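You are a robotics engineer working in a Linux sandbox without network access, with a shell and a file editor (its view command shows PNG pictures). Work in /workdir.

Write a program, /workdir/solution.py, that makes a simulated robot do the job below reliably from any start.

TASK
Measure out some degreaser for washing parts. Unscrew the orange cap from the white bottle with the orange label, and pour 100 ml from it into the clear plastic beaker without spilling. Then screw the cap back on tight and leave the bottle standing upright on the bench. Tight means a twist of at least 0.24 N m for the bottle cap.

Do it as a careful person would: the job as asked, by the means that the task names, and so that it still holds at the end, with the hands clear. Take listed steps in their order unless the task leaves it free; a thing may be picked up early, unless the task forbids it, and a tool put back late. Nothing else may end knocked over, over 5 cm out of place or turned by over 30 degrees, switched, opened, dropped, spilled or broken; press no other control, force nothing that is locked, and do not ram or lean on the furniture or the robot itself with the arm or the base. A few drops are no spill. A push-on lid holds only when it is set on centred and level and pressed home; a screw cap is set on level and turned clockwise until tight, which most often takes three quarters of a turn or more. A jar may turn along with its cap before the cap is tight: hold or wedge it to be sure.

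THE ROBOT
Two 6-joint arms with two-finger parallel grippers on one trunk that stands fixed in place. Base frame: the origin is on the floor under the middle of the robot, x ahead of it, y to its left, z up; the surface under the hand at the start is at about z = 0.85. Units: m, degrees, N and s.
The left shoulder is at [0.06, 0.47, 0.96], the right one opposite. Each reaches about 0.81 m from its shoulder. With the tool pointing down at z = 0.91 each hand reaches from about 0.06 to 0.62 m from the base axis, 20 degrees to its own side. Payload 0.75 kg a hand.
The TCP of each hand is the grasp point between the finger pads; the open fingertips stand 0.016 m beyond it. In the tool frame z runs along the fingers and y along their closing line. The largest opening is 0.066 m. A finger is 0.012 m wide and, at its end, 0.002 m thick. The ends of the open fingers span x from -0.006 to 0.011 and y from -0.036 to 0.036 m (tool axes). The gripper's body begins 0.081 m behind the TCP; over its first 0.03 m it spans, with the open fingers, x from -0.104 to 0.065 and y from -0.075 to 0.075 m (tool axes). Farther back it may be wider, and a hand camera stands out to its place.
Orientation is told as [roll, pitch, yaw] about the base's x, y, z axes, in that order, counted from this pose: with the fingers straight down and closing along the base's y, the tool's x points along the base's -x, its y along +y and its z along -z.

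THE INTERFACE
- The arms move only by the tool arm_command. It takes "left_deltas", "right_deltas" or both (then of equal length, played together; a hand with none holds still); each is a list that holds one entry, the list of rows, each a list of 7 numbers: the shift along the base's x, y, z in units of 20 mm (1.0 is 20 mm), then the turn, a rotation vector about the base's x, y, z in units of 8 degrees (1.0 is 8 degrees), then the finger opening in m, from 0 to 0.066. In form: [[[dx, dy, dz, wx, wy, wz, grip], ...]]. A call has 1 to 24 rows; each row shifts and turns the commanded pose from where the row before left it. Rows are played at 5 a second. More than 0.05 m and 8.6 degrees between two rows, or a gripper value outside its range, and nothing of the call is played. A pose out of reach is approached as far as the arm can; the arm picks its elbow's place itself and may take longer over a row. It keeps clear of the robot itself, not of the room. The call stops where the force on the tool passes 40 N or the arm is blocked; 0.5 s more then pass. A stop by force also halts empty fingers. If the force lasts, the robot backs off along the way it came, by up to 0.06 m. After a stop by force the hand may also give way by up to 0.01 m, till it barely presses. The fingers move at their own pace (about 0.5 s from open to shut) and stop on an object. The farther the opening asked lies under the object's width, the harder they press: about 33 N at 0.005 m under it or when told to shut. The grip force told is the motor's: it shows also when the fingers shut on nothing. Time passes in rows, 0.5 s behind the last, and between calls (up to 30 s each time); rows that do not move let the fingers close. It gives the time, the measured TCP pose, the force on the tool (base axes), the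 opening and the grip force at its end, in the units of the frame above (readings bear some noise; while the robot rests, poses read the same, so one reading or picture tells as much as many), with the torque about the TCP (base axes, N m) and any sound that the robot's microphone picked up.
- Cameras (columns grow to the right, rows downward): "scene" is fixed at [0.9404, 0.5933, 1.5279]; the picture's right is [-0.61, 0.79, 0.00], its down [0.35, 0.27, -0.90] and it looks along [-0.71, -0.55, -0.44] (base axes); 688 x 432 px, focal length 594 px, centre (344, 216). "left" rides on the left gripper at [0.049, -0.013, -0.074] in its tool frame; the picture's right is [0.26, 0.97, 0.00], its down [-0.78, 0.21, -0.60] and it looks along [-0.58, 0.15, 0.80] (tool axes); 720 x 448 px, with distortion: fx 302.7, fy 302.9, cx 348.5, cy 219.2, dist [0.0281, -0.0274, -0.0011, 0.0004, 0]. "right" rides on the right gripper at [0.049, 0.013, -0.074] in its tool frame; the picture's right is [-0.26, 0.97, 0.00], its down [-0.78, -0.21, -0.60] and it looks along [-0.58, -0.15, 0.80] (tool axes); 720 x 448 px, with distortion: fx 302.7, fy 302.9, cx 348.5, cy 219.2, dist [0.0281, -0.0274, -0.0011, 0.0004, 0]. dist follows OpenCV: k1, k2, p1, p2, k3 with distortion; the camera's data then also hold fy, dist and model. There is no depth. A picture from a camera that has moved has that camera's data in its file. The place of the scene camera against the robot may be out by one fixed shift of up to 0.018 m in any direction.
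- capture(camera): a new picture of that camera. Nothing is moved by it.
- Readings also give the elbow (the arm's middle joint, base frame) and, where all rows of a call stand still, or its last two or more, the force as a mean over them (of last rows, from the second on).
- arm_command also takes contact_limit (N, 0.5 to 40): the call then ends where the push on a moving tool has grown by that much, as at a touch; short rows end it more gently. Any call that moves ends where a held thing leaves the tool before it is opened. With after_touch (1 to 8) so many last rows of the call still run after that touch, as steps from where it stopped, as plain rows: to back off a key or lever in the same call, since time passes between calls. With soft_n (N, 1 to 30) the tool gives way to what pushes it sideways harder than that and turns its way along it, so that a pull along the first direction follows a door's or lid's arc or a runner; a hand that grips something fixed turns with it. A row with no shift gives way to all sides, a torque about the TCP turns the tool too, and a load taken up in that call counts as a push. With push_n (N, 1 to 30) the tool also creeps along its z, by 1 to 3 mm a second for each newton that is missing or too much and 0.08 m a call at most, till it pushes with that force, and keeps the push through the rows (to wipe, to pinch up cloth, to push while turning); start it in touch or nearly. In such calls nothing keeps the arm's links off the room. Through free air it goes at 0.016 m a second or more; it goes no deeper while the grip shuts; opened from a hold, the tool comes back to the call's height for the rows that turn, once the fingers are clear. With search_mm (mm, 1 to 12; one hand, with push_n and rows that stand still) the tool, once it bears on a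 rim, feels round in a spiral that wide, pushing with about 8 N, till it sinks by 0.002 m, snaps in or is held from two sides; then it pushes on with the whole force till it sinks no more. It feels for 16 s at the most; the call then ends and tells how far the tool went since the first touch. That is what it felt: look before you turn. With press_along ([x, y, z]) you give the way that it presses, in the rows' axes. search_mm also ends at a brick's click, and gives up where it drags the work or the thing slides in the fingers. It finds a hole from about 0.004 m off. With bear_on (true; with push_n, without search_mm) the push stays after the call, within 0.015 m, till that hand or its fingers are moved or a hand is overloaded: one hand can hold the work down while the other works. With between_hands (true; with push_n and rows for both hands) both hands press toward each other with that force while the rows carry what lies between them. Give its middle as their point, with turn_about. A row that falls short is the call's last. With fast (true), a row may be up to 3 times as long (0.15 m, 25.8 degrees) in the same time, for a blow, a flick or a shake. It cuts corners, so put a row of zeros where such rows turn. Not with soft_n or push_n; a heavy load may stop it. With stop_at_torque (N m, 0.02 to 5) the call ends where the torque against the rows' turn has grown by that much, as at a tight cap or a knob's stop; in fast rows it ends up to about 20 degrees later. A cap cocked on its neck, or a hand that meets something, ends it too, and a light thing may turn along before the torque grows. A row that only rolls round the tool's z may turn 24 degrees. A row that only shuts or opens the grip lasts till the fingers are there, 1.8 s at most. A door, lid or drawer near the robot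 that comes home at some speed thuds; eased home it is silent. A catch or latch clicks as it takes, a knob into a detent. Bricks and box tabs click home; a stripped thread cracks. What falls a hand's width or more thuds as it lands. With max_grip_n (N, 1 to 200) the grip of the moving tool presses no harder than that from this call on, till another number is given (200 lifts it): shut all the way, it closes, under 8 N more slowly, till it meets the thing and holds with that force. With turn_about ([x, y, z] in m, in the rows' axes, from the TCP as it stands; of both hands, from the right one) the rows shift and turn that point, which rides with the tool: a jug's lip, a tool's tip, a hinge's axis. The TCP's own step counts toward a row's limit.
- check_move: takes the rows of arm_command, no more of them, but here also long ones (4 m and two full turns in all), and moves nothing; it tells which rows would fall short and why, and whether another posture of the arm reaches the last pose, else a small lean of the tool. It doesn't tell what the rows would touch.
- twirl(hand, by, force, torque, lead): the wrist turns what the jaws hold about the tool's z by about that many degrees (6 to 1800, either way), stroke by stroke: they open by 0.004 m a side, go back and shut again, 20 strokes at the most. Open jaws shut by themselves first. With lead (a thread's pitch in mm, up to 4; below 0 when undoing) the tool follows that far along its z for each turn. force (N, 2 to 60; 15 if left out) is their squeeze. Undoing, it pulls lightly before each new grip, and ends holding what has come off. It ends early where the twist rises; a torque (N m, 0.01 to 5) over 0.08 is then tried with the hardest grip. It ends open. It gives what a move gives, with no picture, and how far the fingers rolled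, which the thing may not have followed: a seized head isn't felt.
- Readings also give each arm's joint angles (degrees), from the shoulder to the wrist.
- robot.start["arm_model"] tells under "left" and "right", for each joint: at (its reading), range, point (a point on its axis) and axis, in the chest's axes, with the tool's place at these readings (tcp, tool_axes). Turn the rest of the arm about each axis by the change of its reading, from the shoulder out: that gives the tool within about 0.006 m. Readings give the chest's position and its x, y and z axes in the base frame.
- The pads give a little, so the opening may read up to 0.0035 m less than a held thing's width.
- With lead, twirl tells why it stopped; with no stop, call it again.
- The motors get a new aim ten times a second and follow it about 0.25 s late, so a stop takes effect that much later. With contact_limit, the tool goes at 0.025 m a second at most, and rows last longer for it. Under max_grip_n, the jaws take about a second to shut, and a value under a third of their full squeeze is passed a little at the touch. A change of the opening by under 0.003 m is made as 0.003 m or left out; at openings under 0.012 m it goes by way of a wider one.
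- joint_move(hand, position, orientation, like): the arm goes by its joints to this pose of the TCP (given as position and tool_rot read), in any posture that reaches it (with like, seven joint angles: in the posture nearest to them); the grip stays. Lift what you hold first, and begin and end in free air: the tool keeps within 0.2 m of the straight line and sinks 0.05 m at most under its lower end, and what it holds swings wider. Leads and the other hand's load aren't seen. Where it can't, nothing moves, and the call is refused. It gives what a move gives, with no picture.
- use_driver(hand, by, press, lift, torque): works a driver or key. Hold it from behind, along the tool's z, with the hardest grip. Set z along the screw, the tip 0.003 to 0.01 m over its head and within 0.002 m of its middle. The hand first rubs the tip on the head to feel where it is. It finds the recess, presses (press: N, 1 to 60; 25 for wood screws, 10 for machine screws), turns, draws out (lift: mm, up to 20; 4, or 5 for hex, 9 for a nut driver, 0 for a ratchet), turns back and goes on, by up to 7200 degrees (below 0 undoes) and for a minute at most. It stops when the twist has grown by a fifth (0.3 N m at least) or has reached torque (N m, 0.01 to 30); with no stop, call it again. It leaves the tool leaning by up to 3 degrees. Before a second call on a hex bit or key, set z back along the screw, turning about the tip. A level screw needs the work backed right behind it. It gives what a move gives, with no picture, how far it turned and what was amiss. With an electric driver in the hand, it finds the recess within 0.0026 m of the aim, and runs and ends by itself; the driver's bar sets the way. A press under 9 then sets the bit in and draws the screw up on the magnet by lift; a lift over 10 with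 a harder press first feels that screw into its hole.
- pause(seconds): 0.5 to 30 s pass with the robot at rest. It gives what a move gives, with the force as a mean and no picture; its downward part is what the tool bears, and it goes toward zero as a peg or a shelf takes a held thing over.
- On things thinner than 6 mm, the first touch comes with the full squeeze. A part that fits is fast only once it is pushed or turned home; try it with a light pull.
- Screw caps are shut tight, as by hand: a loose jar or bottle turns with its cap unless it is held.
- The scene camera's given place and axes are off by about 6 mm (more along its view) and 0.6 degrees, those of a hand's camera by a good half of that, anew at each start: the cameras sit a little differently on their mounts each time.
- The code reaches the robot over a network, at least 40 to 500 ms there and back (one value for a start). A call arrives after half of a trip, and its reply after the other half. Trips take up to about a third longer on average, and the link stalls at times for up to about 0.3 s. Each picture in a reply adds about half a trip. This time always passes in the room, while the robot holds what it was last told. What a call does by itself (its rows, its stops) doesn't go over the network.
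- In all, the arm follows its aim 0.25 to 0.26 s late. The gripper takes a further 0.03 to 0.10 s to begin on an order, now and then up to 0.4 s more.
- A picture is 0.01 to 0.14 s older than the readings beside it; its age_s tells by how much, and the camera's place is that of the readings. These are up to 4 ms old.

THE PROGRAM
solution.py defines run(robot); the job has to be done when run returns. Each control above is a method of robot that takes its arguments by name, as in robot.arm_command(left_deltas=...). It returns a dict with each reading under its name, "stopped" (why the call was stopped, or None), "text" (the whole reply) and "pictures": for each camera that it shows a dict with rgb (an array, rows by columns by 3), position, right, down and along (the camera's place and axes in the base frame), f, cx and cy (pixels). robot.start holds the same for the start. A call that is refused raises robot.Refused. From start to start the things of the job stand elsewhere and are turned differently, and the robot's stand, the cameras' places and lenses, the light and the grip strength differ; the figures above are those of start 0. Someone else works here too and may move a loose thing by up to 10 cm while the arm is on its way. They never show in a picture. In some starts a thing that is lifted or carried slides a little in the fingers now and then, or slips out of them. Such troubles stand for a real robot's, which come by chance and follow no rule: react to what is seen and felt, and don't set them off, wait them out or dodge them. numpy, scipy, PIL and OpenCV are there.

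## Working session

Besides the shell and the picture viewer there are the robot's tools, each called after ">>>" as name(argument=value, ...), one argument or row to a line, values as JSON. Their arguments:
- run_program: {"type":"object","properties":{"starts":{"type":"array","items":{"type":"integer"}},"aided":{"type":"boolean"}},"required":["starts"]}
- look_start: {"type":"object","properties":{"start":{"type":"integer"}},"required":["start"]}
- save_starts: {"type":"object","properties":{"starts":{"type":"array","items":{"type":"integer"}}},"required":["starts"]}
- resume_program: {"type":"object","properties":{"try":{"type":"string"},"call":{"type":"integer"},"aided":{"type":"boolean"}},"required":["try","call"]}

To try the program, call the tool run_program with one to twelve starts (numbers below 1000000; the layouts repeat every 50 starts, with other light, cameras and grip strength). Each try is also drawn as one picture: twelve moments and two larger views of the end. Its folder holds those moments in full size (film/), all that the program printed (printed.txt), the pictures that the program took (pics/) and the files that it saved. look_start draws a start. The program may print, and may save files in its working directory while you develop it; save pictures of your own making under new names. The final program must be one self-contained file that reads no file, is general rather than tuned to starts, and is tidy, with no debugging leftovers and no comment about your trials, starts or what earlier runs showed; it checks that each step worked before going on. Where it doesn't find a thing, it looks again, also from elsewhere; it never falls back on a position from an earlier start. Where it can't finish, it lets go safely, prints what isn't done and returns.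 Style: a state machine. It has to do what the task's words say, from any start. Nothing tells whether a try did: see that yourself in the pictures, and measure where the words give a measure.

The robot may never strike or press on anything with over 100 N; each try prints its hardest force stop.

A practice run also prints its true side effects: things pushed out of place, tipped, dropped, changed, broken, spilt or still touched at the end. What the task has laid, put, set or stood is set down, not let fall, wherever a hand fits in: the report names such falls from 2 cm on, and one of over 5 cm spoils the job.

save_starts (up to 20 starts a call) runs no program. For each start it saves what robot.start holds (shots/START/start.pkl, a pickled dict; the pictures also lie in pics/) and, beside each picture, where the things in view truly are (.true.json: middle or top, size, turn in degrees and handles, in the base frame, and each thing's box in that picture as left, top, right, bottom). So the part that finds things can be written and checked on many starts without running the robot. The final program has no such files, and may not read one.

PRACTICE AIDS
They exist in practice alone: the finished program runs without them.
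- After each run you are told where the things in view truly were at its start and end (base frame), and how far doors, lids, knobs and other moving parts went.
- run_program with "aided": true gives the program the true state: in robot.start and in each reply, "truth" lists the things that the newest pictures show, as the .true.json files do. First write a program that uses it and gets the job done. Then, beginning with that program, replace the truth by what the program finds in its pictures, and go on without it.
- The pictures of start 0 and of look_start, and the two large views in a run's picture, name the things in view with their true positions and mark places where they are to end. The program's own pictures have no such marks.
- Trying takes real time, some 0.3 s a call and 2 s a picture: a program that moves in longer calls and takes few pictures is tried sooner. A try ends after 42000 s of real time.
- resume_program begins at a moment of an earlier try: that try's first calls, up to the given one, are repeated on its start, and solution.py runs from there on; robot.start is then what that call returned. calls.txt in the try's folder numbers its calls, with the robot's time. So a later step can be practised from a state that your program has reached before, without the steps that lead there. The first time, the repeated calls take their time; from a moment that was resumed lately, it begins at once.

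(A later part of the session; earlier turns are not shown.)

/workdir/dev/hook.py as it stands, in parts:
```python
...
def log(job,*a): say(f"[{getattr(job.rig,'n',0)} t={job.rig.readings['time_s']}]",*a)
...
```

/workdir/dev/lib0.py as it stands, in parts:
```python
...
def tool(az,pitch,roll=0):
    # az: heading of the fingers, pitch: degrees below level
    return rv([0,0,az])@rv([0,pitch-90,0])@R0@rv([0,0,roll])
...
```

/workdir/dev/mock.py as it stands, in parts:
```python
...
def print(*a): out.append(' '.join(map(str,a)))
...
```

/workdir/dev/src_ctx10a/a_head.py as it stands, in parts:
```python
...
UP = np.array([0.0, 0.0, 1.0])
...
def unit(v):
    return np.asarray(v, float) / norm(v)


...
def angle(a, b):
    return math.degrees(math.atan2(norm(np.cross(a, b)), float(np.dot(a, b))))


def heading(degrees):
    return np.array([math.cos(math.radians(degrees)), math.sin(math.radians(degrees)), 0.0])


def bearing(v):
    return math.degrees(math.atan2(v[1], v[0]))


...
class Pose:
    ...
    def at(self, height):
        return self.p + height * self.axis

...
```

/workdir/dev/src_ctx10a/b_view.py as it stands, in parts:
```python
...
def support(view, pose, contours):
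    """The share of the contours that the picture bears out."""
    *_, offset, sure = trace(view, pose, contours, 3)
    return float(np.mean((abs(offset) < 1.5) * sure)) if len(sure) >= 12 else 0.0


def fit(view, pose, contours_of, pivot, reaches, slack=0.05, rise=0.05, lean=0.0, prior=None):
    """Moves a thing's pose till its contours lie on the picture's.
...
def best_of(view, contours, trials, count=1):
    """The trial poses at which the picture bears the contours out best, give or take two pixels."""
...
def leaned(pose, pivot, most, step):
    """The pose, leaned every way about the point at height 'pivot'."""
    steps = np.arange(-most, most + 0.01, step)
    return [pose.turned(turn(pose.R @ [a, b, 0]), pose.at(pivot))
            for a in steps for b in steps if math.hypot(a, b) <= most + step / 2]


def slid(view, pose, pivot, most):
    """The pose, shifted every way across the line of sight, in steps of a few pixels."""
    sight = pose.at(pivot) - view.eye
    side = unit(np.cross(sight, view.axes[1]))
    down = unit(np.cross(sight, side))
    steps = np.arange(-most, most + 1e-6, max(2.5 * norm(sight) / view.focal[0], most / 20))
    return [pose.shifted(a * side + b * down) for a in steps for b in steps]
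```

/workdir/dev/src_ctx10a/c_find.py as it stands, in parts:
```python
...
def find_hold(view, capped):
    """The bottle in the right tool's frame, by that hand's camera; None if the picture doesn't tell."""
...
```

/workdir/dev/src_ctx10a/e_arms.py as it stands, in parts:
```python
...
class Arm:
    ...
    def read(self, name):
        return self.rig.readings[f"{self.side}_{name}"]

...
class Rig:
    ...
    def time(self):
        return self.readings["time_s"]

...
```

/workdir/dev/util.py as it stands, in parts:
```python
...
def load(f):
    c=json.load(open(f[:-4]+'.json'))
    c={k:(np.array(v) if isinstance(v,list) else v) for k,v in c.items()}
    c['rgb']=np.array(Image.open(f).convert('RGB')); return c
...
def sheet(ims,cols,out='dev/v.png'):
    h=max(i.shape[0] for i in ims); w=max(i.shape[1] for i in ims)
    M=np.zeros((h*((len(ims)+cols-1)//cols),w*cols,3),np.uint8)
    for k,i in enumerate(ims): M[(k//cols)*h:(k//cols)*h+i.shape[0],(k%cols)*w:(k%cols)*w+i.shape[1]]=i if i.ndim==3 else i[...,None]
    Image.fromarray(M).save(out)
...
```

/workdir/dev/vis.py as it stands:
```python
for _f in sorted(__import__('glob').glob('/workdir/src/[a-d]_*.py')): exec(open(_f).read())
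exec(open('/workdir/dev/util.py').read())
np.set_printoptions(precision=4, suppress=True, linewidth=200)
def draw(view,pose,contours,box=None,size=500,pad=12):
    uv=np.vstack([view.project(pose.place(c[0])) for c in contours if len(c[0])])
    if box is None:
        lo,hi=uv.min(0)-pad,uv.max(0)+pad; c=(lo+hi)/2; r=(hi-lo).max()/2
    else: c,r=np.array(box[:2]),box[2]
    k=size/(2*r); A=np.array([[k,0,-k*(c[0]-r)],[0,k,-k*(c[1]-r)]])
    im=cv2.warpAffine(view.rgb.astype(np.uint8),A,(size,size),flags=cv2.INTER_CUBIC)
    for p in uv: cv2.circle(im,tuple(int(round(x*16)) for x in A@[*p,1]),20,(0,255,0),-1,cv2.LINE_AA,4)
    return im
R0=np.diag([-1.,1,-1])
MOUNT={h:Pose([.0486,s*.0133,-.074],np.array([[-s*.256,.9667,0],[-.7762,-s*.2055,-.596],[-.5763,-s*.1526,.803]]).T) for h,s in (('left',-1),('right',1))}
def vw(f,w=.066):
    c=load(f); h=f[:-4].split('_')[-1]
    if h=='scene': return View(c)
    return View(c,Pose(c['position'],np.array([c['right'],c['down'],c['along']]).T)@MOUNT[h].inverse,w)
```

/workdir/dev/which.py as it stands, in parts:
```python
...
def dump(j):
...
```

```bash
cd /workdir; for d in runs/053_* runs/056_*; do echo -n "$d: "; grep -h "note_standing" $d/log.txt | sed -E 's/.*held=([0-9.]+).* w=([0-9.]+).*tle=\[[^]]*\]\/([0-9]+).*/h\1 w\2 L\3;/' | tr '\n' ' '; grep -h "tighten turned" $d/log.txt | sed -E 's/.*turned=([0-9]+).*tle=\[[^]]*\]\/([0-9]+).*/T\1 L\2;/' | tr '\n' ' '; grep -h "hook gap" $d/log.txt | sed -E 's/.*gap=([-0-9.]+).*/g\1/' | tr '\n' ' '; echo; done; grep -h "find_hold (" runs/05[346]*/log.txt | sed -E 's/.*find_hold //; s/was.*//' 
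```

```text
runs/053_start13: h81.2 w0.0624 L0; h78.9 w0.0622 L3; h78.5 w0.0622 L2; T263 L2; g1.5 
runs/053_start16: h83.3 w0.0633 L0; h84.6 w0.0631 L1; h89.2 w0.061 L6; h84.3 w0.062 L0; T260 L1; g1.8 
runs/053_start2: h88.3 w0.0624 L0; h86.9 w0.0624 L2; h94.8 w0.0611 L1; T259 L0; g2.2 
runs/053_start22: h87.2 w0.0634 L0; h89.0 w0.0634 L2; h88.5 w0.0633 L1; T336 L1; T589 L1; g4.6 
runs/053_start24: h88.1 w0.0634 L0; h89.1 w0.0632 L2; h94.5 w0.0631 L4; T258 L3; g1.1 
runs/053_start26: h87.3 w0.0627 L0; h88.5 w0.0625 L2; h89.7 w0.0618 L4; T261 L3; g4.6 
runs/053_start28: h81.2 w0.0624 L0; h83.1 w0.0624 L3; h91.0 w0.0611 L1; T302 L1; g2.5 
runs/053_start5: h89.2 w0.0631 L0; h89.2 w0.0631 L2; h88.9 w0.063 L1; T336 L1; T459 L1; g5.1 
runs/053_start54: h84.4 w0.0633 L0; h84.9 w0.0633 L1; h93.1 w0.0633 L4; T261 L2; g7.5 g10.0 g-0.4 
runs/053_start55: h86.4 w0.0625 L0; h100.4 w0.0623 L0; h107.1 w0.0619 L3; h90.4 w0.0632 L0; T263 L0; g2.0 
runs/053_start8: h91.5 w0.062 L0; h91.4 w0.0615 L3; h94.0 w0.061 L1; T338 L1; T412 L1; g4.8 
runs/053_start9: h88.6 w0.0627 L0; h89.5 w0.0627 L2; h88.8 w0.0627 L1; T275 L0; g2.0 
runs/056_start13: h89.1 w0.0625 L0; h124.7 w0.0634 L7; h97.1 w0.0643 L15; h99.4 w0.0625 L17; T283 L25; g9.2 g9.7 g9.2 g9.2 g7.0 
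runs/056_start2: h87.2 w0.0624 L0; h86.0 w0.0624 L2; h91.2 w0.0601 L8; h89.9 w0.063 L0; T277 L2; g2.2 
runs/056_start26: h89.8 w0.0627 L0; h91.4 w0.0627 L3; h101.5 w0.0598 L11; h93.4 w0.0598 L0; T260 L1; g2.4 
runs/056_start30: h86.7 w0.0625 L0; h87.9 w0.0625 L2; h103.9 w0.0622 L0; T260 L1; g1.2 
runs/056_start31: h87.2 w0.0638 L0; h88.1 w0.0638 L2; h90.4 w0.0635 L2; T262 L2; g1.9 
runs/056_start32: h87.6 w0.0634 L0; h87.8 w0.0632 L0; T262 L1; g2.0 
runs/056_start34: h91.6 w0.0626 L0; h92.1 w0.0626 L1; h91.9 w0.0621 L2; T260 L0; g1.9 
runs/056_start35: h85.3 w0.0623 L0; h94.5 w0.0621 L0; h95.3 w0.0614 L1; T295 L1; g7.2 
runs/056_start38: h85.8 w0.0626 L0; h86.6 w0.0626 L1; h86.2 w0.0623 L1; T258 L1; g1.6 
runs/056_start5: h86.7 w0.0634 L0; h87.2 w0.0633 L2; h86.3 w0.0631 L0; T294 L1; g4.5 
runs/056_start80: h87.4 w0.0629 L0; h88.9 w0.0628 L3; h87.9 w0.0627 L0; T331 L0; g7.1 
runs/056_start9: h88.0 w0.063 L0; h88.7 w0.063 L2; h88.1 w0.0627 L1; T261 L1; g3.2 
('h=104.2 at=[ 0.   0.1 -0.4] lean=-1.3 side=0.2', array([0.82, 0.46, 0.41])) 
('h=82.5 at=[ 0.5  1.2 -5.2] lean=-5.5 side=-0.2', array([0.98, 0.96, 0.92])) 
('h=83.5 at=[ 0.5  0.7 -5.2] lean=-5.6 side=0.2', array([0.89, 0.87, 0.95])) 
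('h=83.4 at=[ 0.2  0.6 -5.3] lean=-2.1 side=0.3', array([1.  , 0.84, 0.  ])) 
('h=92.5 at=[ 0.  -0.  -5.4] lean=-0.1 side=-0.1', array([0.8 , 0.6 , 0.89])) 
('h=84.6 at=[-0.   0.2  3.4] lean=-0.3 side=0.0', array([0.7 , 0.88, 0.94])) 
('h=89.3 at=[-0.1  1.1  1.4] lean=-2.4 side=-0.7', array([0.94, 0.78, 0.98])) 
('h=109.8 at=[ 0.1  0.5 -2.8] lean=-2.0 side=0.2', array([0.89, 0.25, 0.27])) 
('h=81.5 at=[ 0.1  0.2 -4.4] lean=-0.7 side=0.2', array([0.43, 0.96, 0.  ])) 
('h=88.5 at=[0.  1.  1.7] lean=0.7 side=-0.1', array([0.86, 0.88, 0.  ])) 
('h=81.6 at=[-0.   1.5  2. ] lean=-1.1 side=-0.3', array([0.51, 0.76, 0.98])) 
('h=97.6 at=[ 0.  -0.1 -0.7] lean=-1.5 side=0.0', array([0.84, 0.56, 1.  ])) 
('h=105.2 at=[ 0.  -0.1 -1.1] lean=-1.7 side=-0.2', array([0.81, 0.73, 0.97])) 
('h=85.4 at=[ 0.   1.1 -1.1] lean=-1.2 side=-0.3', array([1.  , 0.57, 0.94])) 
('h=85.4 at=[0.  1.3 1.4] lean=0.6 side=-0.3', array([0.74, 0.44, 0.99])) 
('h=89.8 at=[ 0.5  0.2 -6.5] lean=-4.8 side=0.2', array([0.97, 0.86, 0.97])) 
('h=118.5 at=[ 0.3  0.1 -6.6] lean=-2.8 side=-0.1', array([0.9 , 0.57, 0.91])) 
('h=111.3 at=[ 0.1  0.6 -6.1] lean=-1.1 side=0.9', array([0.78, 0.34, 0.42])) 
('h=106.8 at=[-0.1  0.1 -6. ] lean=1.0 side=0.3', array([0.96, 0.86, 0.93])) 
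('h=96.7 at=[ 0.  -1.  -0.4] lean=-4.7 side=0.2', array([0.8 , 0.59, 0.99])) 
('h=97.6 at=[ 0.8 -0.1 -6.3] lean=-7.0 side=0.1', array([0.74, 0.72, 0.95])) 
('h=101.8 at=[-0.   0.1 -7.5] lean=0.1 side=0.3', array([0.93, 0.91, 0.  ])) 
('h=85.9 at=[-0.1 -0.1  3.2] lean=-2.0 side=0.0', array([0.83, 0.84, 0.99])) 
('h=84.4 at=[ 0.  -0.4 -0.5] lean=-0.6 side=-0.2', array([0.8 , 0.87, 0.  ])) 
('h=88.5 at=[-0.   0.8  1.8] lean=-1.0 side=-0.2', array([0.64, 0.81, 0.99])) 
('h=91.2 at=[-0.  -0.1  0.7] lean=-2.2 side=0.2', array([0.89, 0.89, 0.  ])) 
('h=86.6 at=[ 0.   0.3 -0.9] lean=-1.7 side=-0.1', array([0.57, 0.73, 0.76])) 
('h=85.7 at=[ 0.  -0.4 -0.6] lean=-0.9 side=-0.2', array([0.94, 0.53, 0.  ])) 
('h=90.3 at=[0.  1.  0.7] lean=2.6 side=-0.4', array([0.85, 0.92, 0.  ])) 
('h=97.1 at=[ 0.2 -0.4 -0.9] lean=-14.8 side=0.4', array([0.97, 0.53, 0.97])) 
('h=86.8 at=[ 0.2 -0.3 -4.5] lean=-2.6 side=0.1', array([0.88, 0.73, 0.95])) 
('h=87.6 at=[ 0.7  0.6 -7.1] lean=-5.6 side=0.1', array([0.86, 0.92, 0.97])) 
('h=115.7 at=[ 1.1  0.1 -9.9] lean=-6.3 side=0.0', array([0.87, 0.14, 0.36])) 
('h=124.5 at=[  2.3   0.4 -12.2] lean=-10.7 side=1.1', array([0.97, 0.07, 0.25])) 
('h=95.3 at=[ -0.1  -0.1 -11.5] lean=0.6 side=0.3', array([0.91, 0.98, 0.  ])) 
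('h=89.0 at=[-0.   0.2 -2.2] lean=0.2 side=-0.5', array([0.83, 0.68, 0.  ])) 
('h=83.3 at=[-0.  -1.   1.2] lean=-0.1 side=-0.0', array([0.78, 0.88, 0.  ])) 
('h=86.9 at=[-0.  -0.6  1.9] lean=-0.6 side=-0.1', array([0.88, 0.74, 0.99])) 
('h=89.5 at=[ 0.  -0.9 -0.5] lean=-1.0 side=-0.0', array([0.88, 0.85, 0.94])) 
('h=91.7 at=[ 0.   1.1 -3.5] lean=-0.7 side=-0.0', array([0.66, 0.62, 0.92])) 
('h=109.3 at=[-0.  -0.5  0.7] lean=-0.9 side=-0.2', array([0.94, 0.2 , 0.28])) 
('h=86.2 at=[0.  0.7 1.3] lean=0.8 side=-0.2', array([0.83, 0.88, 0.  ])) 
('h=87.5 at=[0.  1.2 1.6] lean=0.4 side=-0.4', array([0.8 , 0.62, 0.95])) 
('h=84.7 at=[0.  1.2 1.5] lean=1.7 side=-0.0', array([0.8 , 0.52, 0.94])) 
```

```bash
cd /workdir; cat dev/t35.py; grep -h -A1 "find_hold" runs/052_start*/log.txt | grep -v "^--" | cut -c1-170 | sed -E 's/was h.*//' | paste - - | cut -c1-260 | head -60; python - <<'E'
import numpy as np
class Pose:
    def __init__(s,*a): pass
from collections import Counter
s=eval(open('/workdir/runs/056_start13/state_48.txt').read()); print({k:v for k,v in s['right'].items() if 'cam' in k})
E
```

```text
exec(open('dev/t34.py').read().split('def one')[0])
def par(h):
    t=-h.p@h.axis; return f'h={t*1000:.1f} at={np.round(h.at(t)*1000,1)} lean={np.degrees(np.arcsin(h.axis[2])):.1f} side={np.degrees(h.axis[1]):.1f}'
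def one(run):
    m=re.search(r'\[(\d+) t=\S+ find_hold(.*)',open(run+'/log.txt').read()); n=int(m[1])
    p=pic_after(run,n-1,'right'); st=eval(open(glob.glob(run+'/state_*')[0]).read()); st=eval(open(sorted(glob.glob(run+'/state_*'),key=lambda s:int(s.split('_')[-1][:-4]))[-1]).read())
    v=vw(p,.063); c=load(p); v=View({**c,'position':c['position']+v.tool.R@st['right']['camera_error']},v.tool,.063)
    t=time.time(); r=find_hold(v,False)
    return f"{run} {time.time()-t:.1f}s {r and (par(r),np.round([support(v,v.tool@r,[c]) for c in held_bottle(v,v.tool@r,False)],2))}\n      old {m[2][:110]}"
if __name__=='__main__':
    with Pool(4) as P:
        for r in P.map(one,sorted(glob.glob('runs/049_*'))): print(r)
[51 t=71.3] find_hold ('h=94.1 at=[0.  0.6 1.3] lean=1.4 side=-0.8', array([0.78, 0.92, 1.  ])) 	     5.7s foot=-1.071625389620856 true lean along=-2.1 side=-1.0 z=0.945 centre along=-5 h=95 w=0.0632
[58 t=84.4] find_hold ('h=94.8 at=[-0.1  0.4 -1.2] lean=3.9 side=0.4', array([0.77, 0.75, 1.  ])) 	     5.1s foot=-7.5808184162442505 true lean along=0.0 side=0.0 z=0.944 centre along=-5 h=92 w=0.066
[62 t=93.2] find_hold ('h=88.4 at=[ 0.1 -0.   2.2] lean=3.9 side=0.3', array([0.7 , 0.75, 1.  ])) 	     5.4s foot=-3.742853491039144 true lean along=0.0 side=0.0 z=0.944 centre along=-2 h=87 w=0.066
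[76 t=117.2] find_hold ('h=108.6 at=[ 0.6 -0.1  1.3] lean=23.7 side=-0.5', array([0.76, 0.78, 0.  ])) 	     5.2s foot=-43.66040861333109 true lean along=17.4 side=-2.5 z=0.947 centre along=-8 h=114 w=0.0632
[80 t=127.6] find_hold ('h=114.0 at=[0.2 0.2 1.9] lean=6.6 side=0.1', array([0.84, 0.77, 1.  ])) 	     5.6s foot=-11.277430224157502 true lean along=-0.9 side=-0.2 z=0.944 centre along=-3 h=113 w=0.0632
[84 t=136.9] find_hold ('h=114.3 at=[0.2 0.3 2.1] lean=6.3 side=0.1', array([0.9 , 0.78, 1.  ])) 	     5.4s foot=-10.484257997333323 true lean along=-0.9 side=-0.2 z=0.944 centre along=-2 h=113 w=0.0632
[92 t=151.7] find_hold ('h=98.7 at=[-0.   0.6 -0.4] lean=7.2 side=0.4', array([0.92, 0.88, 0.98])) 	     5.0s foot=-12.793052692267548 true lean along=0.0 side=0.0 z=0.944 centre along=-4 h=93 w=0.066
[96 t=160.5] find_hold ('h=88.7 at=[1.  0.8 8.2] lean=6.9 side=-0.2', array([0.86, 0.89, 0.99])) 	     5.7s foot=-2.414462779224247 true lean along=0.0 side=0.0 z=0.944 centre along=5 h=83 w=0.066
[41 t=62.1] find_hold ('h=116.4 at=[ 0.  -0.2  1.6] lean=0.3 side=-0.3', array([0.94, 0.52, 0.99])) 	     5.3s foot=1.0474244317877912 true lean along=-2.6 side=-0.7 z=0.945 centre along=5 h=124 w=0.063
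[48 t=75.8] find_hold ('h=95.4 at=[-0.2  1.1 -3.2] lean=3.0 side=0.3', array([0.89, 0.92, 1.  ])) 	     5.6s foot=-8.309650217640685 true lean along=0.0 side=0.0 z=0.944 centre along=0 h=98 w=0.066
[52 t=85.7] find_hold ('h=91.6 at=[0.  1.2 0.2] lean=3.2 side=-0.0', array([0.9 , 0.83, 0.99])) 	     4.6s foot=-4.875605175885534 true lean along=0.0 side=0.0 z=0.944 centre along=5 h=95 w=0.066
[66 t=108.9] find_hold ('h=106.1 at=[0.7 0.  5.8] lean=6.6 side=0.6', array([0.92, 0.91, 0.96])) 	     5.4s foot=-6.483382489868128 true lean along=1.4 side=-0.1 z=0.944 centre along=8 h=114 w=0.064
[74 t=124.0] find_hold ('h=91.2 at=[-0.1 -0.1 -0.5] lean=5.6 side=0.7', array([0.84, 0.87, 1.  ])) 	     5.7s foot=-9.501248621858249 true lean along=0.0 side=0.0 z=0.944 centre along=3 h=96 w=0.066
[78 t=133.9] find_hold ('h=81.7 at=[0.6 0.  6.7] lean=5.2 side=0.2', array([0.79, 0.69, 0.98])) 	     6.1s foot=-0.6657479781970177 true lean along=0.0 side=0.0 z=0.944 centre along=10 h=88 w=0.066
[41 t=48.7] find_hold ('h=94.9 at=[0.1 0.2 3.9] lean=1.5 side=-0.1', array([0.87, 0.83, 0.92])) 	     5.2s foot=1.4516327466850276 true lean along=-2.2 side=-0.6 z=0.945 centre along=3 h=107 w=0.0632
[48 t=59.3] find_hold ('h=93.0 at=[-0.2  1.8 -3. ] lean=4.0 side=0.0', array([0.96, 0.96, 0.97])) 	     5.4s foot=-9.396627211091523 true lean along=0.0 side=0.0 z=0.944 centre along=0 h=97 w=0.066
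[52 t=67.1] find_hold ('h=85.5 at=[0.2 1.7 2.8] lean=3.7 side=-0.5', array([0.93, 0.92, 0.96])) 	     6.4s foot=-2.67959427488923 true lean along=0.0 side=0.0 z=0.944 centre along=6 h=89 w=0.066
[66 t=87.3] find_hold ('h=116.8 at=[1.1 0.5 4.2] lean=14.4 side=-0.2', array([0.99, 0.83, 0.99])) 	     4.7s foot=-25.036719836927013 true lean along=7.3 side=-0.4 z=0.946 centre along=4 h=125 w=0.0634
[70 t=95.1] find_hold ('h=116.4 at=[0.6 0.9 4.9] lean=6.7 side=-0.4', array([0.94, 0.57, 0.94])) 	     5.1s foot=-8.686257623196191 true lean along=-0.4 side=-0.5 z=0.944 centre along=6 h=124 w=0.0632
[74 t=102.6] find_hold ('h=116.6 at=[0.5 0.8 4.7] lean=6.6 side=-0.3', array([0.98, 0.64, 0.92])) 	     5.2s foot=-8.834119334226342 true lean along=-0.4 side=-0.5 z=0.944 centre along=6 h=124 w=0.0632
[82 t=115.0] find_hold ('h=94.3 at=[0.1 1.5 1.1] lean=7.5 side=-0.0', array([0.93, 1.  , 0.96])) 	     5.6s foot=-11.274719914305564 true lean along=0.0 side=0.0 z=0.944 centre along=4 h=98 w=0.066
[86 t=123.0] find_hold ('h=85.8 at=[1.  1.5 8.1] lean=7.3 side=-0.4', array([0.94, 0.91, 0.95])) 	     5.7s foot=-2.843630340041259 true lean along=0.0 side=0.0 z=0.944 centre along=11 h=90 w=0.066
[52 t=61.3] find_hold ('h=123.2 at=[ 1.9  0.2 -4.4] lean=-22.6 side=0.3', array([0.97, 0.64, 0.85])) 	     5.1s foot=44.22067055427015 true lean along=-26.1 side=0.5 z=0.945 centre along=10 h=130 w=0.062
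[56 t=70.6] find_hold ('h=121.7 at=[ 0.2  0.5 -2.6] lean=-4.1 side=-0.0', array([0.99, 0.37, 0.87])) 	     5.7s foot=6.044415135230796 true lean along=-6.8 side=-0.1 z=0.946 centre along=3 h=130 w=0.062
[64 t=84.7] find_hold ('h=118.1 at=[0.5 0.8 7.6] lean=3.8 side=-0.2', array([0.66, 0.44, 0.92])) 	     4.2s foot=-0.35450333497177855 true lean along=0.0 side=0.0 z=0.944 centre along=9 h=124 w=0.066
[80 t=106.2] find_hold ('h=114.1 at=[-0.1  0.4  9.1] lean=-0.7 side=-0.3', array([0.87, 0.44, 0.91])) 	     5.0s foot=10.516473409997174 true lean along=0.0 side=0.0 z=0.944 centre along=10 h=121 w=0.0649
[84 t=113.6] find_hold ('h=113.9 at=[0.  0.1 9.2] lean=0.2 side=-0.2', array([0.94, 0.48, 0.92])) 	     4.9s foot=8.758947394869931 true lean along=1.4 side=0.4 z=0.945 centre along=10 h=121 w=0.0649
[88 t=120.9] find_hold ('h=113.3 at=[0.4 0.3 8.7] lean=2.9 side=0.1', array([0.8 , 0.52, 0.88])) 	     5.4s foot=3.017926944776206 true lean along=3.6 side=-0.2 z=0.945 centre along=9 h=122 w=0.0649
[95 t=132.2] find_hold ('h=93.5 at=[-0.   0.4 -0.1] lean=-0.9 side=-0.3', array([0.87, 0.91, 0.91])) 	     5.5s foot=1.43206698573628 true lean along=0.0 side=0.0 z=0.944 centre along=2 h=98 w=0.066
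[38 t=46.8] find_hold ('h=112.5 at=[-0.2  0.2 -0.9] lean=13.9 side=-0.3', array([0.92, 0.85, 0.  ])) 	     5.3s foot=-28.196835192335513 true lean along=12.4 side=0.1 z=0.947 centre along=-5 h=121 w=0.062
[42 t=55.7] find_hold ('h=113.1 at=[-0.   0.2 -0.4] lean=2.8 side=0.8', array([0.93, 0.84, 1.  ])) 	     4.6s foot=-5.925896975047307 true lean along=0.0 side=0.0 z=0.944 centre along=-0 h=119 w=0.062
[50 t=67.9] find_hold ('h=94.2 at=[-0.1  0.5 -3.2] lean=2.8 side=0.3', array([0.99, 0.94, 0.96])) 	     4.0s foot=-7.685751605385816 true lean along=0.0 side=0.0 z=0.944 centre along=-1 h=96 w=0.066
[54 t=74.3] find_hold ('h=87.1 at=[0.1 0.5 2. ] lean=2.3 side=0.2', array([0.88, 0.93, 0.98])) 	     5.2s foot=-1.526514776849952 true lean along=0.0 side=0.0 z=0.944 centre along=3 h=90 w=0.066
[68 t=95.3] find_hold ('h=100.7 at=[0.2 0.1 2.5] lean=4.7 side=0.7', array([0.88, 0.94, 0.95])) 	     5.3s foot=-5.815894028403157 true lean along=-1.4 side=-0.4 z=0.945 centre along=3 h=107 w=0.0633
[75 t=107.5] find_hold ('h=93.0 at=[-0.1  0.5 -1.3] lean=6.1 side=0.8', array([0.87, 1.  , 0.99])) 	     5.4s foot=-11.146487904623303 true lean along=0.0 side=0.0 z=0.944 centre along=1 h=96 w=0.066
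[79 t=115.5] find_hold ('h=87.7 at=[0.4 0.3 4.2] lean=5.9 side=0.4', array([0.82, 1.  , 0.99])) 	     5.3s foot=-4.929252661699024 true lean along=-0.9 side=0.0 z=0.944 centre along=6 h=91 w=0.066
[41 t=50.9] find_hold ('h=119.4 at=[-0.  -0.5 -1.4] lean=0.9 side=0.1', array([0.82, 0.53, 0.93])) 	     5.5s foot=-3.219313711527949 true lean along=-2.3 side=-0.2 z=0.945 centre along=-1 h=124 w=0.0617
[48 t=63.2] find_hold ('h=89.8 at=[-0.2 -0.3 -3. ] lean=4.0 side=-0.0', array([0.94, 0.58, 1.  ])) 	     5.8s foot=-9.21992734339544 true lean along=0.0 side=0.0 z=0.944 centre along=-4 h=98 w=0.066
[52 t=72.2] find_hold ('h=90.1 at=[-0.   0.5 -0.2] lean=4.0 side=-0.1', array([0.85, 0.87, 0.99])) 	     4.3s foot=-6.439542985389846 true lean along=0.0 side=0.0 z=0.944 centre along=1 h=94 w=0.066
[66 t=92.8] find_hold None 	     5.2s foot=None true lean along=21.0 side=-0.7 z=0.946 centre along=-10 h=123 w=0.062
[73 t=104.8] find_hold None 	     5.3s foot=None true lean along=0.0 side=0.0 z=0.944 centre along=-31 h=100 w=0.066
{'camera_error': array([ 0.00274945, -0.00350336, -0.00011034]), 'camera_known': 0.8600787951477936}
```

```bash
cd /workdir; cat dev/t34.py | head -30; ls runs; ls runs/052_start8 runs/052_start8/pics | tr '\n' ' '; cat runs/052_start8/calls.txt | grep -n capture | tr '\n' ';'; df -h /workdir | tail -1
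```

```text
exec(open('dev/vis.py').read())
import time,re
from multiprocessing import Pool
def pic_after(run,n,cam='left'):
    calls=[l.split() for l in open(f'{run}/calls.txt')]; caps=[int(c[0]) for c in calls if c[-1]=='capture']
    pics=[p for p in sorted(glob.glob(f'{run}/pics/*.png')) if '/000_' not in p]
    assert len(caps)==len(pics),(run,len(caps),len(pics))
    return next(p for c,p in zip(caps,pics) if c>n and p.endswith(cam+'.png'))
def one(f):
    st=eval(open(f).read())
    if st['tag']!='offer': return
    run=f.rsplit('/',1)[0]; j=st['job']
    try: p=pic_after(run,st['n'])
    except Exception as e: return f'{f} {e}'
    v=vw(p,.032); c=load(p); v=View({**c,'position':c['position']+v.tool.R@st['left']['camera_error']},v.tool,.032)
    v.hide((v.tool@j['cap']).place(surface(CAP)),2)
    g=Pose(j['bottle'].p+j['to_left']); t=time.time(); s=track_open_bottle(v,g,.03); t=time.time()-t
    if s is None: return f'{f} NONE'
    return f"{f} t={t:.1f} sup={np.round([support(v,s,[c]) for c in open_bottle(v,s)],2)} off={np.round((s.at(MOUTH)-g.at(MOUTH))*1000)} lean={angle(s.axis,UP):.1f}"
if __name__=='__main__':
    with Pool(4) as P:
        for r in P.map(one,sorted(glob.glob('runs/04[34]_*/state_*.txt'))):
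            if r: print(r)
003_start3
004_start3
005_start14
006_start14
007_start14
008_start14
009_start14
010_start14
011_start14
012_start14
013_start14
014_start0
015_start0
016_start0
017_start0
018_start0
019_start0
020_start0
021_start0
022_start0
023_start0
024_start0
025_start0
026_start0
027_start0
028_start0
029_start0
030_start0
031_start0
032_start0
033_start0
034_start0
035_start0
036_start0
037_start0
038_start1
038_start2
038_start3
038_start4
039_start1
039_start2
039_start3
039_start5
039_start6
039_start7
039_start8
039_start9
040_start6
041_start10
041_start11
041_start12
041_start13
041_start16
041_start17
041_start19
041_start2
041_start28
041_start3
041_start5
041_start8
042_start0
042_start1
042_start13
042_start14
042_start15
042_start2
042_start22
042_start4
042_start5
042_start6
042_start7
042_start9
043_start10
043_start11
043_start12
043_start16
043_start17
043_start18
043_start19
043_start2
043_start20
043_start21
043_start3
043_start9
044_start0
044_start1
044_start14
044_start23
044_start24
044_start25
044_start26
044_start27
044_start28
044_start29
044_start6
044_start8
045_start28
046_start28
047_start6
048_start27
049_start0
049_start2
049_start27
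049_start28
049_start54
049_start55
049_start57
049_start58
049_start6
049_start63
049_start65
049_start72
050_start12
050_start15
050_start2
050_start22
050_start24
050_start25
050_start26
050_start28
050_start29
050_start5
050_start6
050_start8
051_start2
051_start22
051_start24
051_start26
051_start28
051_start5
051_start54
051_start8
052_start1
052_start2
052_start24
052_start26
052_start4
052_start8
053_start13
053_start16
053_start2
053_start22
053_start24
053_start26
053_start28
053_start5
053_start54
053_start55
053_start8
053_start9
054_start30
054_start31
054_start32
054_start33
054_start34
054_start35
054_start36
054_start37
054_start38
054_start39
055_start2
055_start30
056_start13
056_start2
056_start26
056_start30
056_start31
056_start32
056_start34
056_start35
056_start38
056_start5
056_start80
056_start9
runs/052_start8: calls.txt film film.png log.txt pics printed.txt solution.py state_0.txt state_13.txt state_2.txt state_24.txt state_39.txt state_64.txt  runs/052_start8/pics: 000_left.json 000_left.png 000_right.json 000_right.png 000_scene.json 000_scene.png 002_scene.json 002_scene.png 009_right.json 009_right.png 010_scene.json 010_scene.png 015_right.json 015_right.png 016_scene.json 016_scene.png 019_right.json 019_right.png 023_right.json 023_right.png 028_right.json 028_right.png 036_scene.json 036_scene.png 046_scene.json 046_scene.png 048_right.json 048_right.png 049_scene.json 049_scene.png 056_right.json 056_right.png 057_scene.json 057_scene.png 060_right.json 060_right.png 061_scene.json 061_scene.png 064_scene.json 064_scene.png 074_scene.json 074_scene.png 076_right.json 076_right.png 077_scene.json 077_scene.png 084_right.json 084_right.png 085_scene.json 085_scene.png 088_scene.json 088_scene.png 2:2 1.4 s capture;8:8 11.0 s capture;9:9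 11.9 s capture;13:13 17.0 s capture;14:14 18.2 s capture;17:17 21.1 s capture;20:20 25.8 s capture;24:24 29.9 s capture;31:31 38.5 s capture;39:39 49.7 s capture;41:41 51.0 s capture;42:42 56.7 s capture;48:48 63.4 s capture;49:49 69.8 s capture;52:52 72.4 s capture;53:53 77.2 s capture;56:56 80.0 s capture;64:64 91.6 s capture;66:66 92.9 s capture;67:67 98.3 s capture;73:73 105.0 s capture;74:74 110.8 s capture;77:77 113.3 s capture;/dev/vda        252G  5.2G   76G   7% /
```

```bash
cd /workdir; cat dev/vis.py | head -40; cat > dev/leanset.py <<'E'
exec(open('dev/vis.py').read())
import re,pickle
def pics_of(run):
    calls=[l.split() for l in open(f'{run}/calls.txt')]; caps=[int(c[0]) for c in calls if c[-1]=='capture']
    pics=[p for p in sorted(glob.glob(f'{run}/pics/*.png')) if '/000_' not in p]
    return dict(zip(caps,pics)) if len(caps)==len(pics) else None
D=[]
for run in sorted(glob.glob('runs/049_*')+glob.glob('runs/05[0-36-9]_*')+glob.glob('runs/06*')):
    try: P=pics_of(run); L=open(run+'/log.txt').read()
    except Exception as e: continue
    if not P: continue
    S={int(f.split('_')[-1][:-4]):f for f in glob.glob(run+'/state_*')}
    for m in re.finditer(r'\[(\d+) t=\S+ look_round .*tle=(\[.*?\])/(\d+)/\S+ cap=(\[.*?\])',L):
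        n=int(m[1])
        if n-1 not in S or not P.get(n,'').endswith('scene.png'): continue
        st=eval(open(S[n-1]).read()); j=st['job']
        if st['tag']!='bring' or j['held'] is None or j['aloft'] or not j['stood']: continue
        b,c=np.array(eval(m[2])),np.array(eval(m[4]))
        D.append(dict(pic=P[n],opened=j['opened'],grip=np.array(st['readings']['right_position'])+j['to_room']+(j['bench']-j['bottle'].p[2])*UP,h=j['held'].p[0],az=j['azimuth'],tilt=int(m[3]),axis=None if j['opened'] else unit(c-b),bench=j['bench']))
    if '052_' in run:
        j=eval(open(S[max(S)]).read())['job']
        for m in re.finditer(r'\[(\d+) t=\S+ find_hold.*\n.*true lean along=(\S+) side=(\S+) z=\S+ centre along=(\S+) h=(\d+)',L):
            n=int(m[1]); c=load(P[n]); v=vw(P[n],.063); f=heading(bearing(v.tool.axis)); a=UP+np.tan(np.radians(float(m[2])))*f+np.tan(np.radians(float(m[3])))*np.cross(UP,f)
            D.append(dict(pic=P[n+1],opened=False,grip=v.tool.p+j['to_room']+(j['bench']-j['bottle'].p[2])*UP,h=v.tool.p[2]-j['bottle'].p[2],az=bearing(f),tilt=angle(a,UP),axis=unit(a),bench=j['bench']))
pickle.dump(D,open('dev/leanset.pkl','wb')); print(len(D),sum(d['opened'] for d in D),sorted(round(d['tilt']) for d in D))
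E
python dev/leanset.py
```

```text
for _f in sorted(__import__('glob').glob('/workdir/src/[a-d]_*.py')): exec(open(_f).read())
exec(open('/workdir/dev/util.py').read())
np.set_printoptions(precision=4, suppress=True, linewidth=200)
def draw(view,pose,contours,box=None,size=500,pad=12):
    uv=np.vstack([view.project(pose.place(c[0])) for c in contours if len(c[0])])
    if box is None:
        lo,hi=uv.min(0)-pad,uv.max(0)+pad; c=(lo+hi)/2; r=(hi-lo).max()/2
    else: c,r=np.array(box[:2]),box[2]
    k=size/(2*r); A=np.array([[k,0,-k*(c[0]-r)],[0,k,-k*(c[1]-r)]])
    im=cv2.warpAffine(view.rgb.astype(np.uint8),A,(size,size),flags=cv2.INTER_CUBIC)
    for p in uv: cv2.circle(im,tuple(int(round(x*16)) for x in A@[*p,1]),20,(0,255,0),-1,cv2.LINE_AA,4)
    return im
R0=np.diag([-1.,1,-1])
MOUNT={h:Pose([.0486,s*.0133,-.074],np.array([[-s*.256,.9667,0],[-.7762,-s*.2055,-.596],[-.5763,-s*.1526,.803]]).T) for h,s in (('left',-1),('right',1))}
def vw(f,w=.066):
    c=load(f); h=f[:-4].split('_')[-1]
    if h=='scene': return View(c)
    return View(c,Pose(c['position'],np.array([c['right'],c['down'],c['along']]).T)@MOUNT[h].inverse,w)
141 40 [0, 0, 0, 0, 0, 0, 0, 0, 0, 0, 0, 0, 0, 0, 0, 0, 0, 0, 0, 0, 0, 0, 0, 0, 0, 0, 0, 0, 0, 0, 0, 0, 0, 0, 0, 0, 0, 0, 0, 0, 0, 0, 1, 1, 1, 1, 1, 1, 1, 1, 1, 1, 1, 1, 1, 1, 1, 1, 1, 1, 1, 1, 1, 1, 1, 1, 1, 1, 1, 1, 1, 1, 1, 2, 2, 2, 2, 2, 2, 2, 2, 2, 2, 2, 2, 2, 2, 2, 2, 2, 2, 2, 2, 2, 2, 2, 2, 2, 2, 2, 2, 2, 2, 3, 3, 3, 3, 3, 3, 3, 3, 3, 3, 3, 3, 4, 4, 4, 4, 4, 4, 4, 4, 4, 5, 7, 7, 12, 15, 15, 15, 15, 15, 17, 18, 20, 21, 22, 23, 24, 26]
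```

```bash
cd /workdir; cat > dev/t40.py <<'E'
exec(open('dev/vis.py').read())
import pickle,time,sys
from multiprocessing import Pool
if 'find_leaning' not in globals():
  def find_leaning(view, grip, height, capped):
    contours_of = partial(closed_bottle if capped else open_bottle, view)
    def merit(pose):
        return sum(support(view, pose, [contour]) for contour in contours_of(pose)[:2])
    rough = []
    for start in leaned(Pose(grip - height * UP), height, 27, 9):
        rough += best_of(view, contours_of(start)[:2], [near for pose in slid(view, start, height, 0.02) for near in leaned(pose, height, 3, 3)])
    fits = [fit(view, pose, lambda p: contours_of(p)[:2], height, (5, 3, 2, 2), 0.008, 0.008, 8) for pose in sorted(rough, key=merit)[-8:]]
    pose = max(fits, key=merit)
    return pose
def one(d):
    v=vw(d['pic']); t=time.time(); p=find_leaning(v,d['grip'],d['h'],not d['opened']); t=time.time()-t
    if p is None: return f"{d['pic']} NONE true={d['tilt']:.0f} {d['opened']}",99,None
    C=(open_bottle if d['opened'] else closed_bottle)(v,p)[:2]; s=[support(v,p,[c]) for c in C]
    err=abs(angle(p.axis,UP)-d['tilt']) if d['axis'] is None else angle(p.axis,d['axis'])
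    return f"{d['pic'][5:]} {'open' if d['opened'] else 'cap '} t={t:.1f} true={d['tilt']:.0f} got={angle(p.axis,UP):.1f} err={err:.1f} sup={np.round(s,2)} off={np.round((p.at(d['h'])-d['grip'])*1000)}",err,draw(v,p,C,size=260)
if __name__=='__main__':
    D=pickle.load(open('dev/leanset.pkl','rb'))[::int(sys.argv[1])]
    with Pool(2) as P: R=P.map(one,D)
    R.sort(key=lambda r:-r[1])
    for r in R[:24]: print(r[0])
    print(np.round(np.percentile([r[1] for r in R],[50,75,90,95]),1))
    sheet([r[2] for r in R if r[2] is not None][:15],5)
E
time OMP_NUM_THREADS=1 python dev/t40.py 3
```

```text
050_start25/pics/069_scene.png cap  t=9.7 true=1 got=5.3 err=5.2 sup=[1.  0.7] off=[ 2. -5.  6.]
052_start26/pics/100_scene.png cap  t=7.4 true=4 got=7.5 err=4.8 sup=[1.   0.74] off=[ 8. -4.  8.]
050_start29/pics/062_scene.png cap  t=12.0 true=2 got=3.7 err=3.4 sup=[0.92 0.8 ] off=[ 2. -9.  9.]
053_start9/pics/051_scene.png cap  t=7.0 true=2 got=2.9 err=3.4 sup=[0.94 0.85] off=[ 1. -6.  1.]
049_start55/pics/317_scene.png open t=6.7 true=3 got=6.3 err=3.3 sup=[0.95 0.75] off=[-3. -1. -4.]
051_start5/pics/064_scene.png cap  t=13.6 true=2 got=3.1 err=3.2 sup=[0.97 0.9 ] off=[ 13. -12.   9.]
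056_start5/pics/061_scene.png cap  t=11.0 true=2 got=3.5 err=2.6 sup=[0.97 0.94] off=[ 13. -13.   9.]
056_start31/pics/058_scene.png cap  t=15.0 true=2 got=2.8 err=2.5 sup=[0.94 0.7 ] off=[ 3. -4.  6.]
053_start54/pics/047_scene.png cap  t=22.2 true=1 got=2.2 err=2.4 sup=[0.99 0.73] off=[ 5. -3.  8.]
049_start6/pics/260_scene.png open t=23.3 true=0 got=2.2 err=2.2 sup=[0.99 0.66] off=[12.  4. 10.]
052_start4/pics/077_scene.png cap  t=15.1 true=1 got=2.7 err=2.0 sup=[0.87 0.75] off=[ 5. -7.  8.]
053_start13/pics/246_scene.png open t=16.2 true=2 got=4.0 err=2.0 sup=[0.99 0.8 ] off=[ 9. -2. 11.]
056_start13/pics/107_scene.png cap  t=13.4 true=15 got=15.2 err=1.9 sup=[1.   0.84] off=[ 9. -1. 12.]
053_start55/pics/229_scene.png open t=6.9 true=0 got=1.9 err=1.9 sup=[1.  0.7] off=[ 6. -3. -5.]
056_start13/pics/081_scene.png cap  t=16.3 true=15 got=15.3 err=1.8 sup=[1.   0.89] off=[ 8. -1. 13.]
052_start2/pics/059_scene.png cap  t=22.8 true=0 got=1.5 err=1.5 sup=[1.   0.89] off=[3. 2. 8.]
052_start4/pics/048_scene.png cap  t=11.1 true=0 got=1.5 err=1.5 sup=[0.85 0.75] off=[-1. -5.  3.]
052_start2/pics/088_scene.png cap  t=23.0 true=0 got=1.4 err=1.4 sup=[0.99 0.93] off=[5. 2. 7.]
053_start2/pics/050_scene.png cap  t=26.3 true=2 got=1.4 err=1.3 sup=[0.99 0.86] off=[6. 1. 6.]
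056_start34/pics/055_scene.png cap  t=9.5 true=1 got=0.9 err=1.2 sup=[1.   0.75] off=[ 1. -4.  4.]
056_start26/pics/288_scene.png open t=6.4 true=0 got=1.1 err=1.1 sup=[0.99 0.84] off=[-11.  -8.   3.]
049_start65/pics/055_scene.png cap  t=10.3 true=2 got=2.8 err=1.1 sup=[1.   0.77] off=[ 1. -9.  6.]
056_start80/pics/220_scene.png open t=12.0 true=0 got=1.1 err=1.1 sup=[1.   0.85] off=[  3. -11.   1.]
049_start2/pics/263_scene.png open t=22.3 true=0 got=0.9 err=0.9 sup=[1.   0.88] off=[4. 4. 2.]
[0.9 2.  3.2 3.4]
real	5m54.574s
user	10m21.258s
sys	0m59.583s
```

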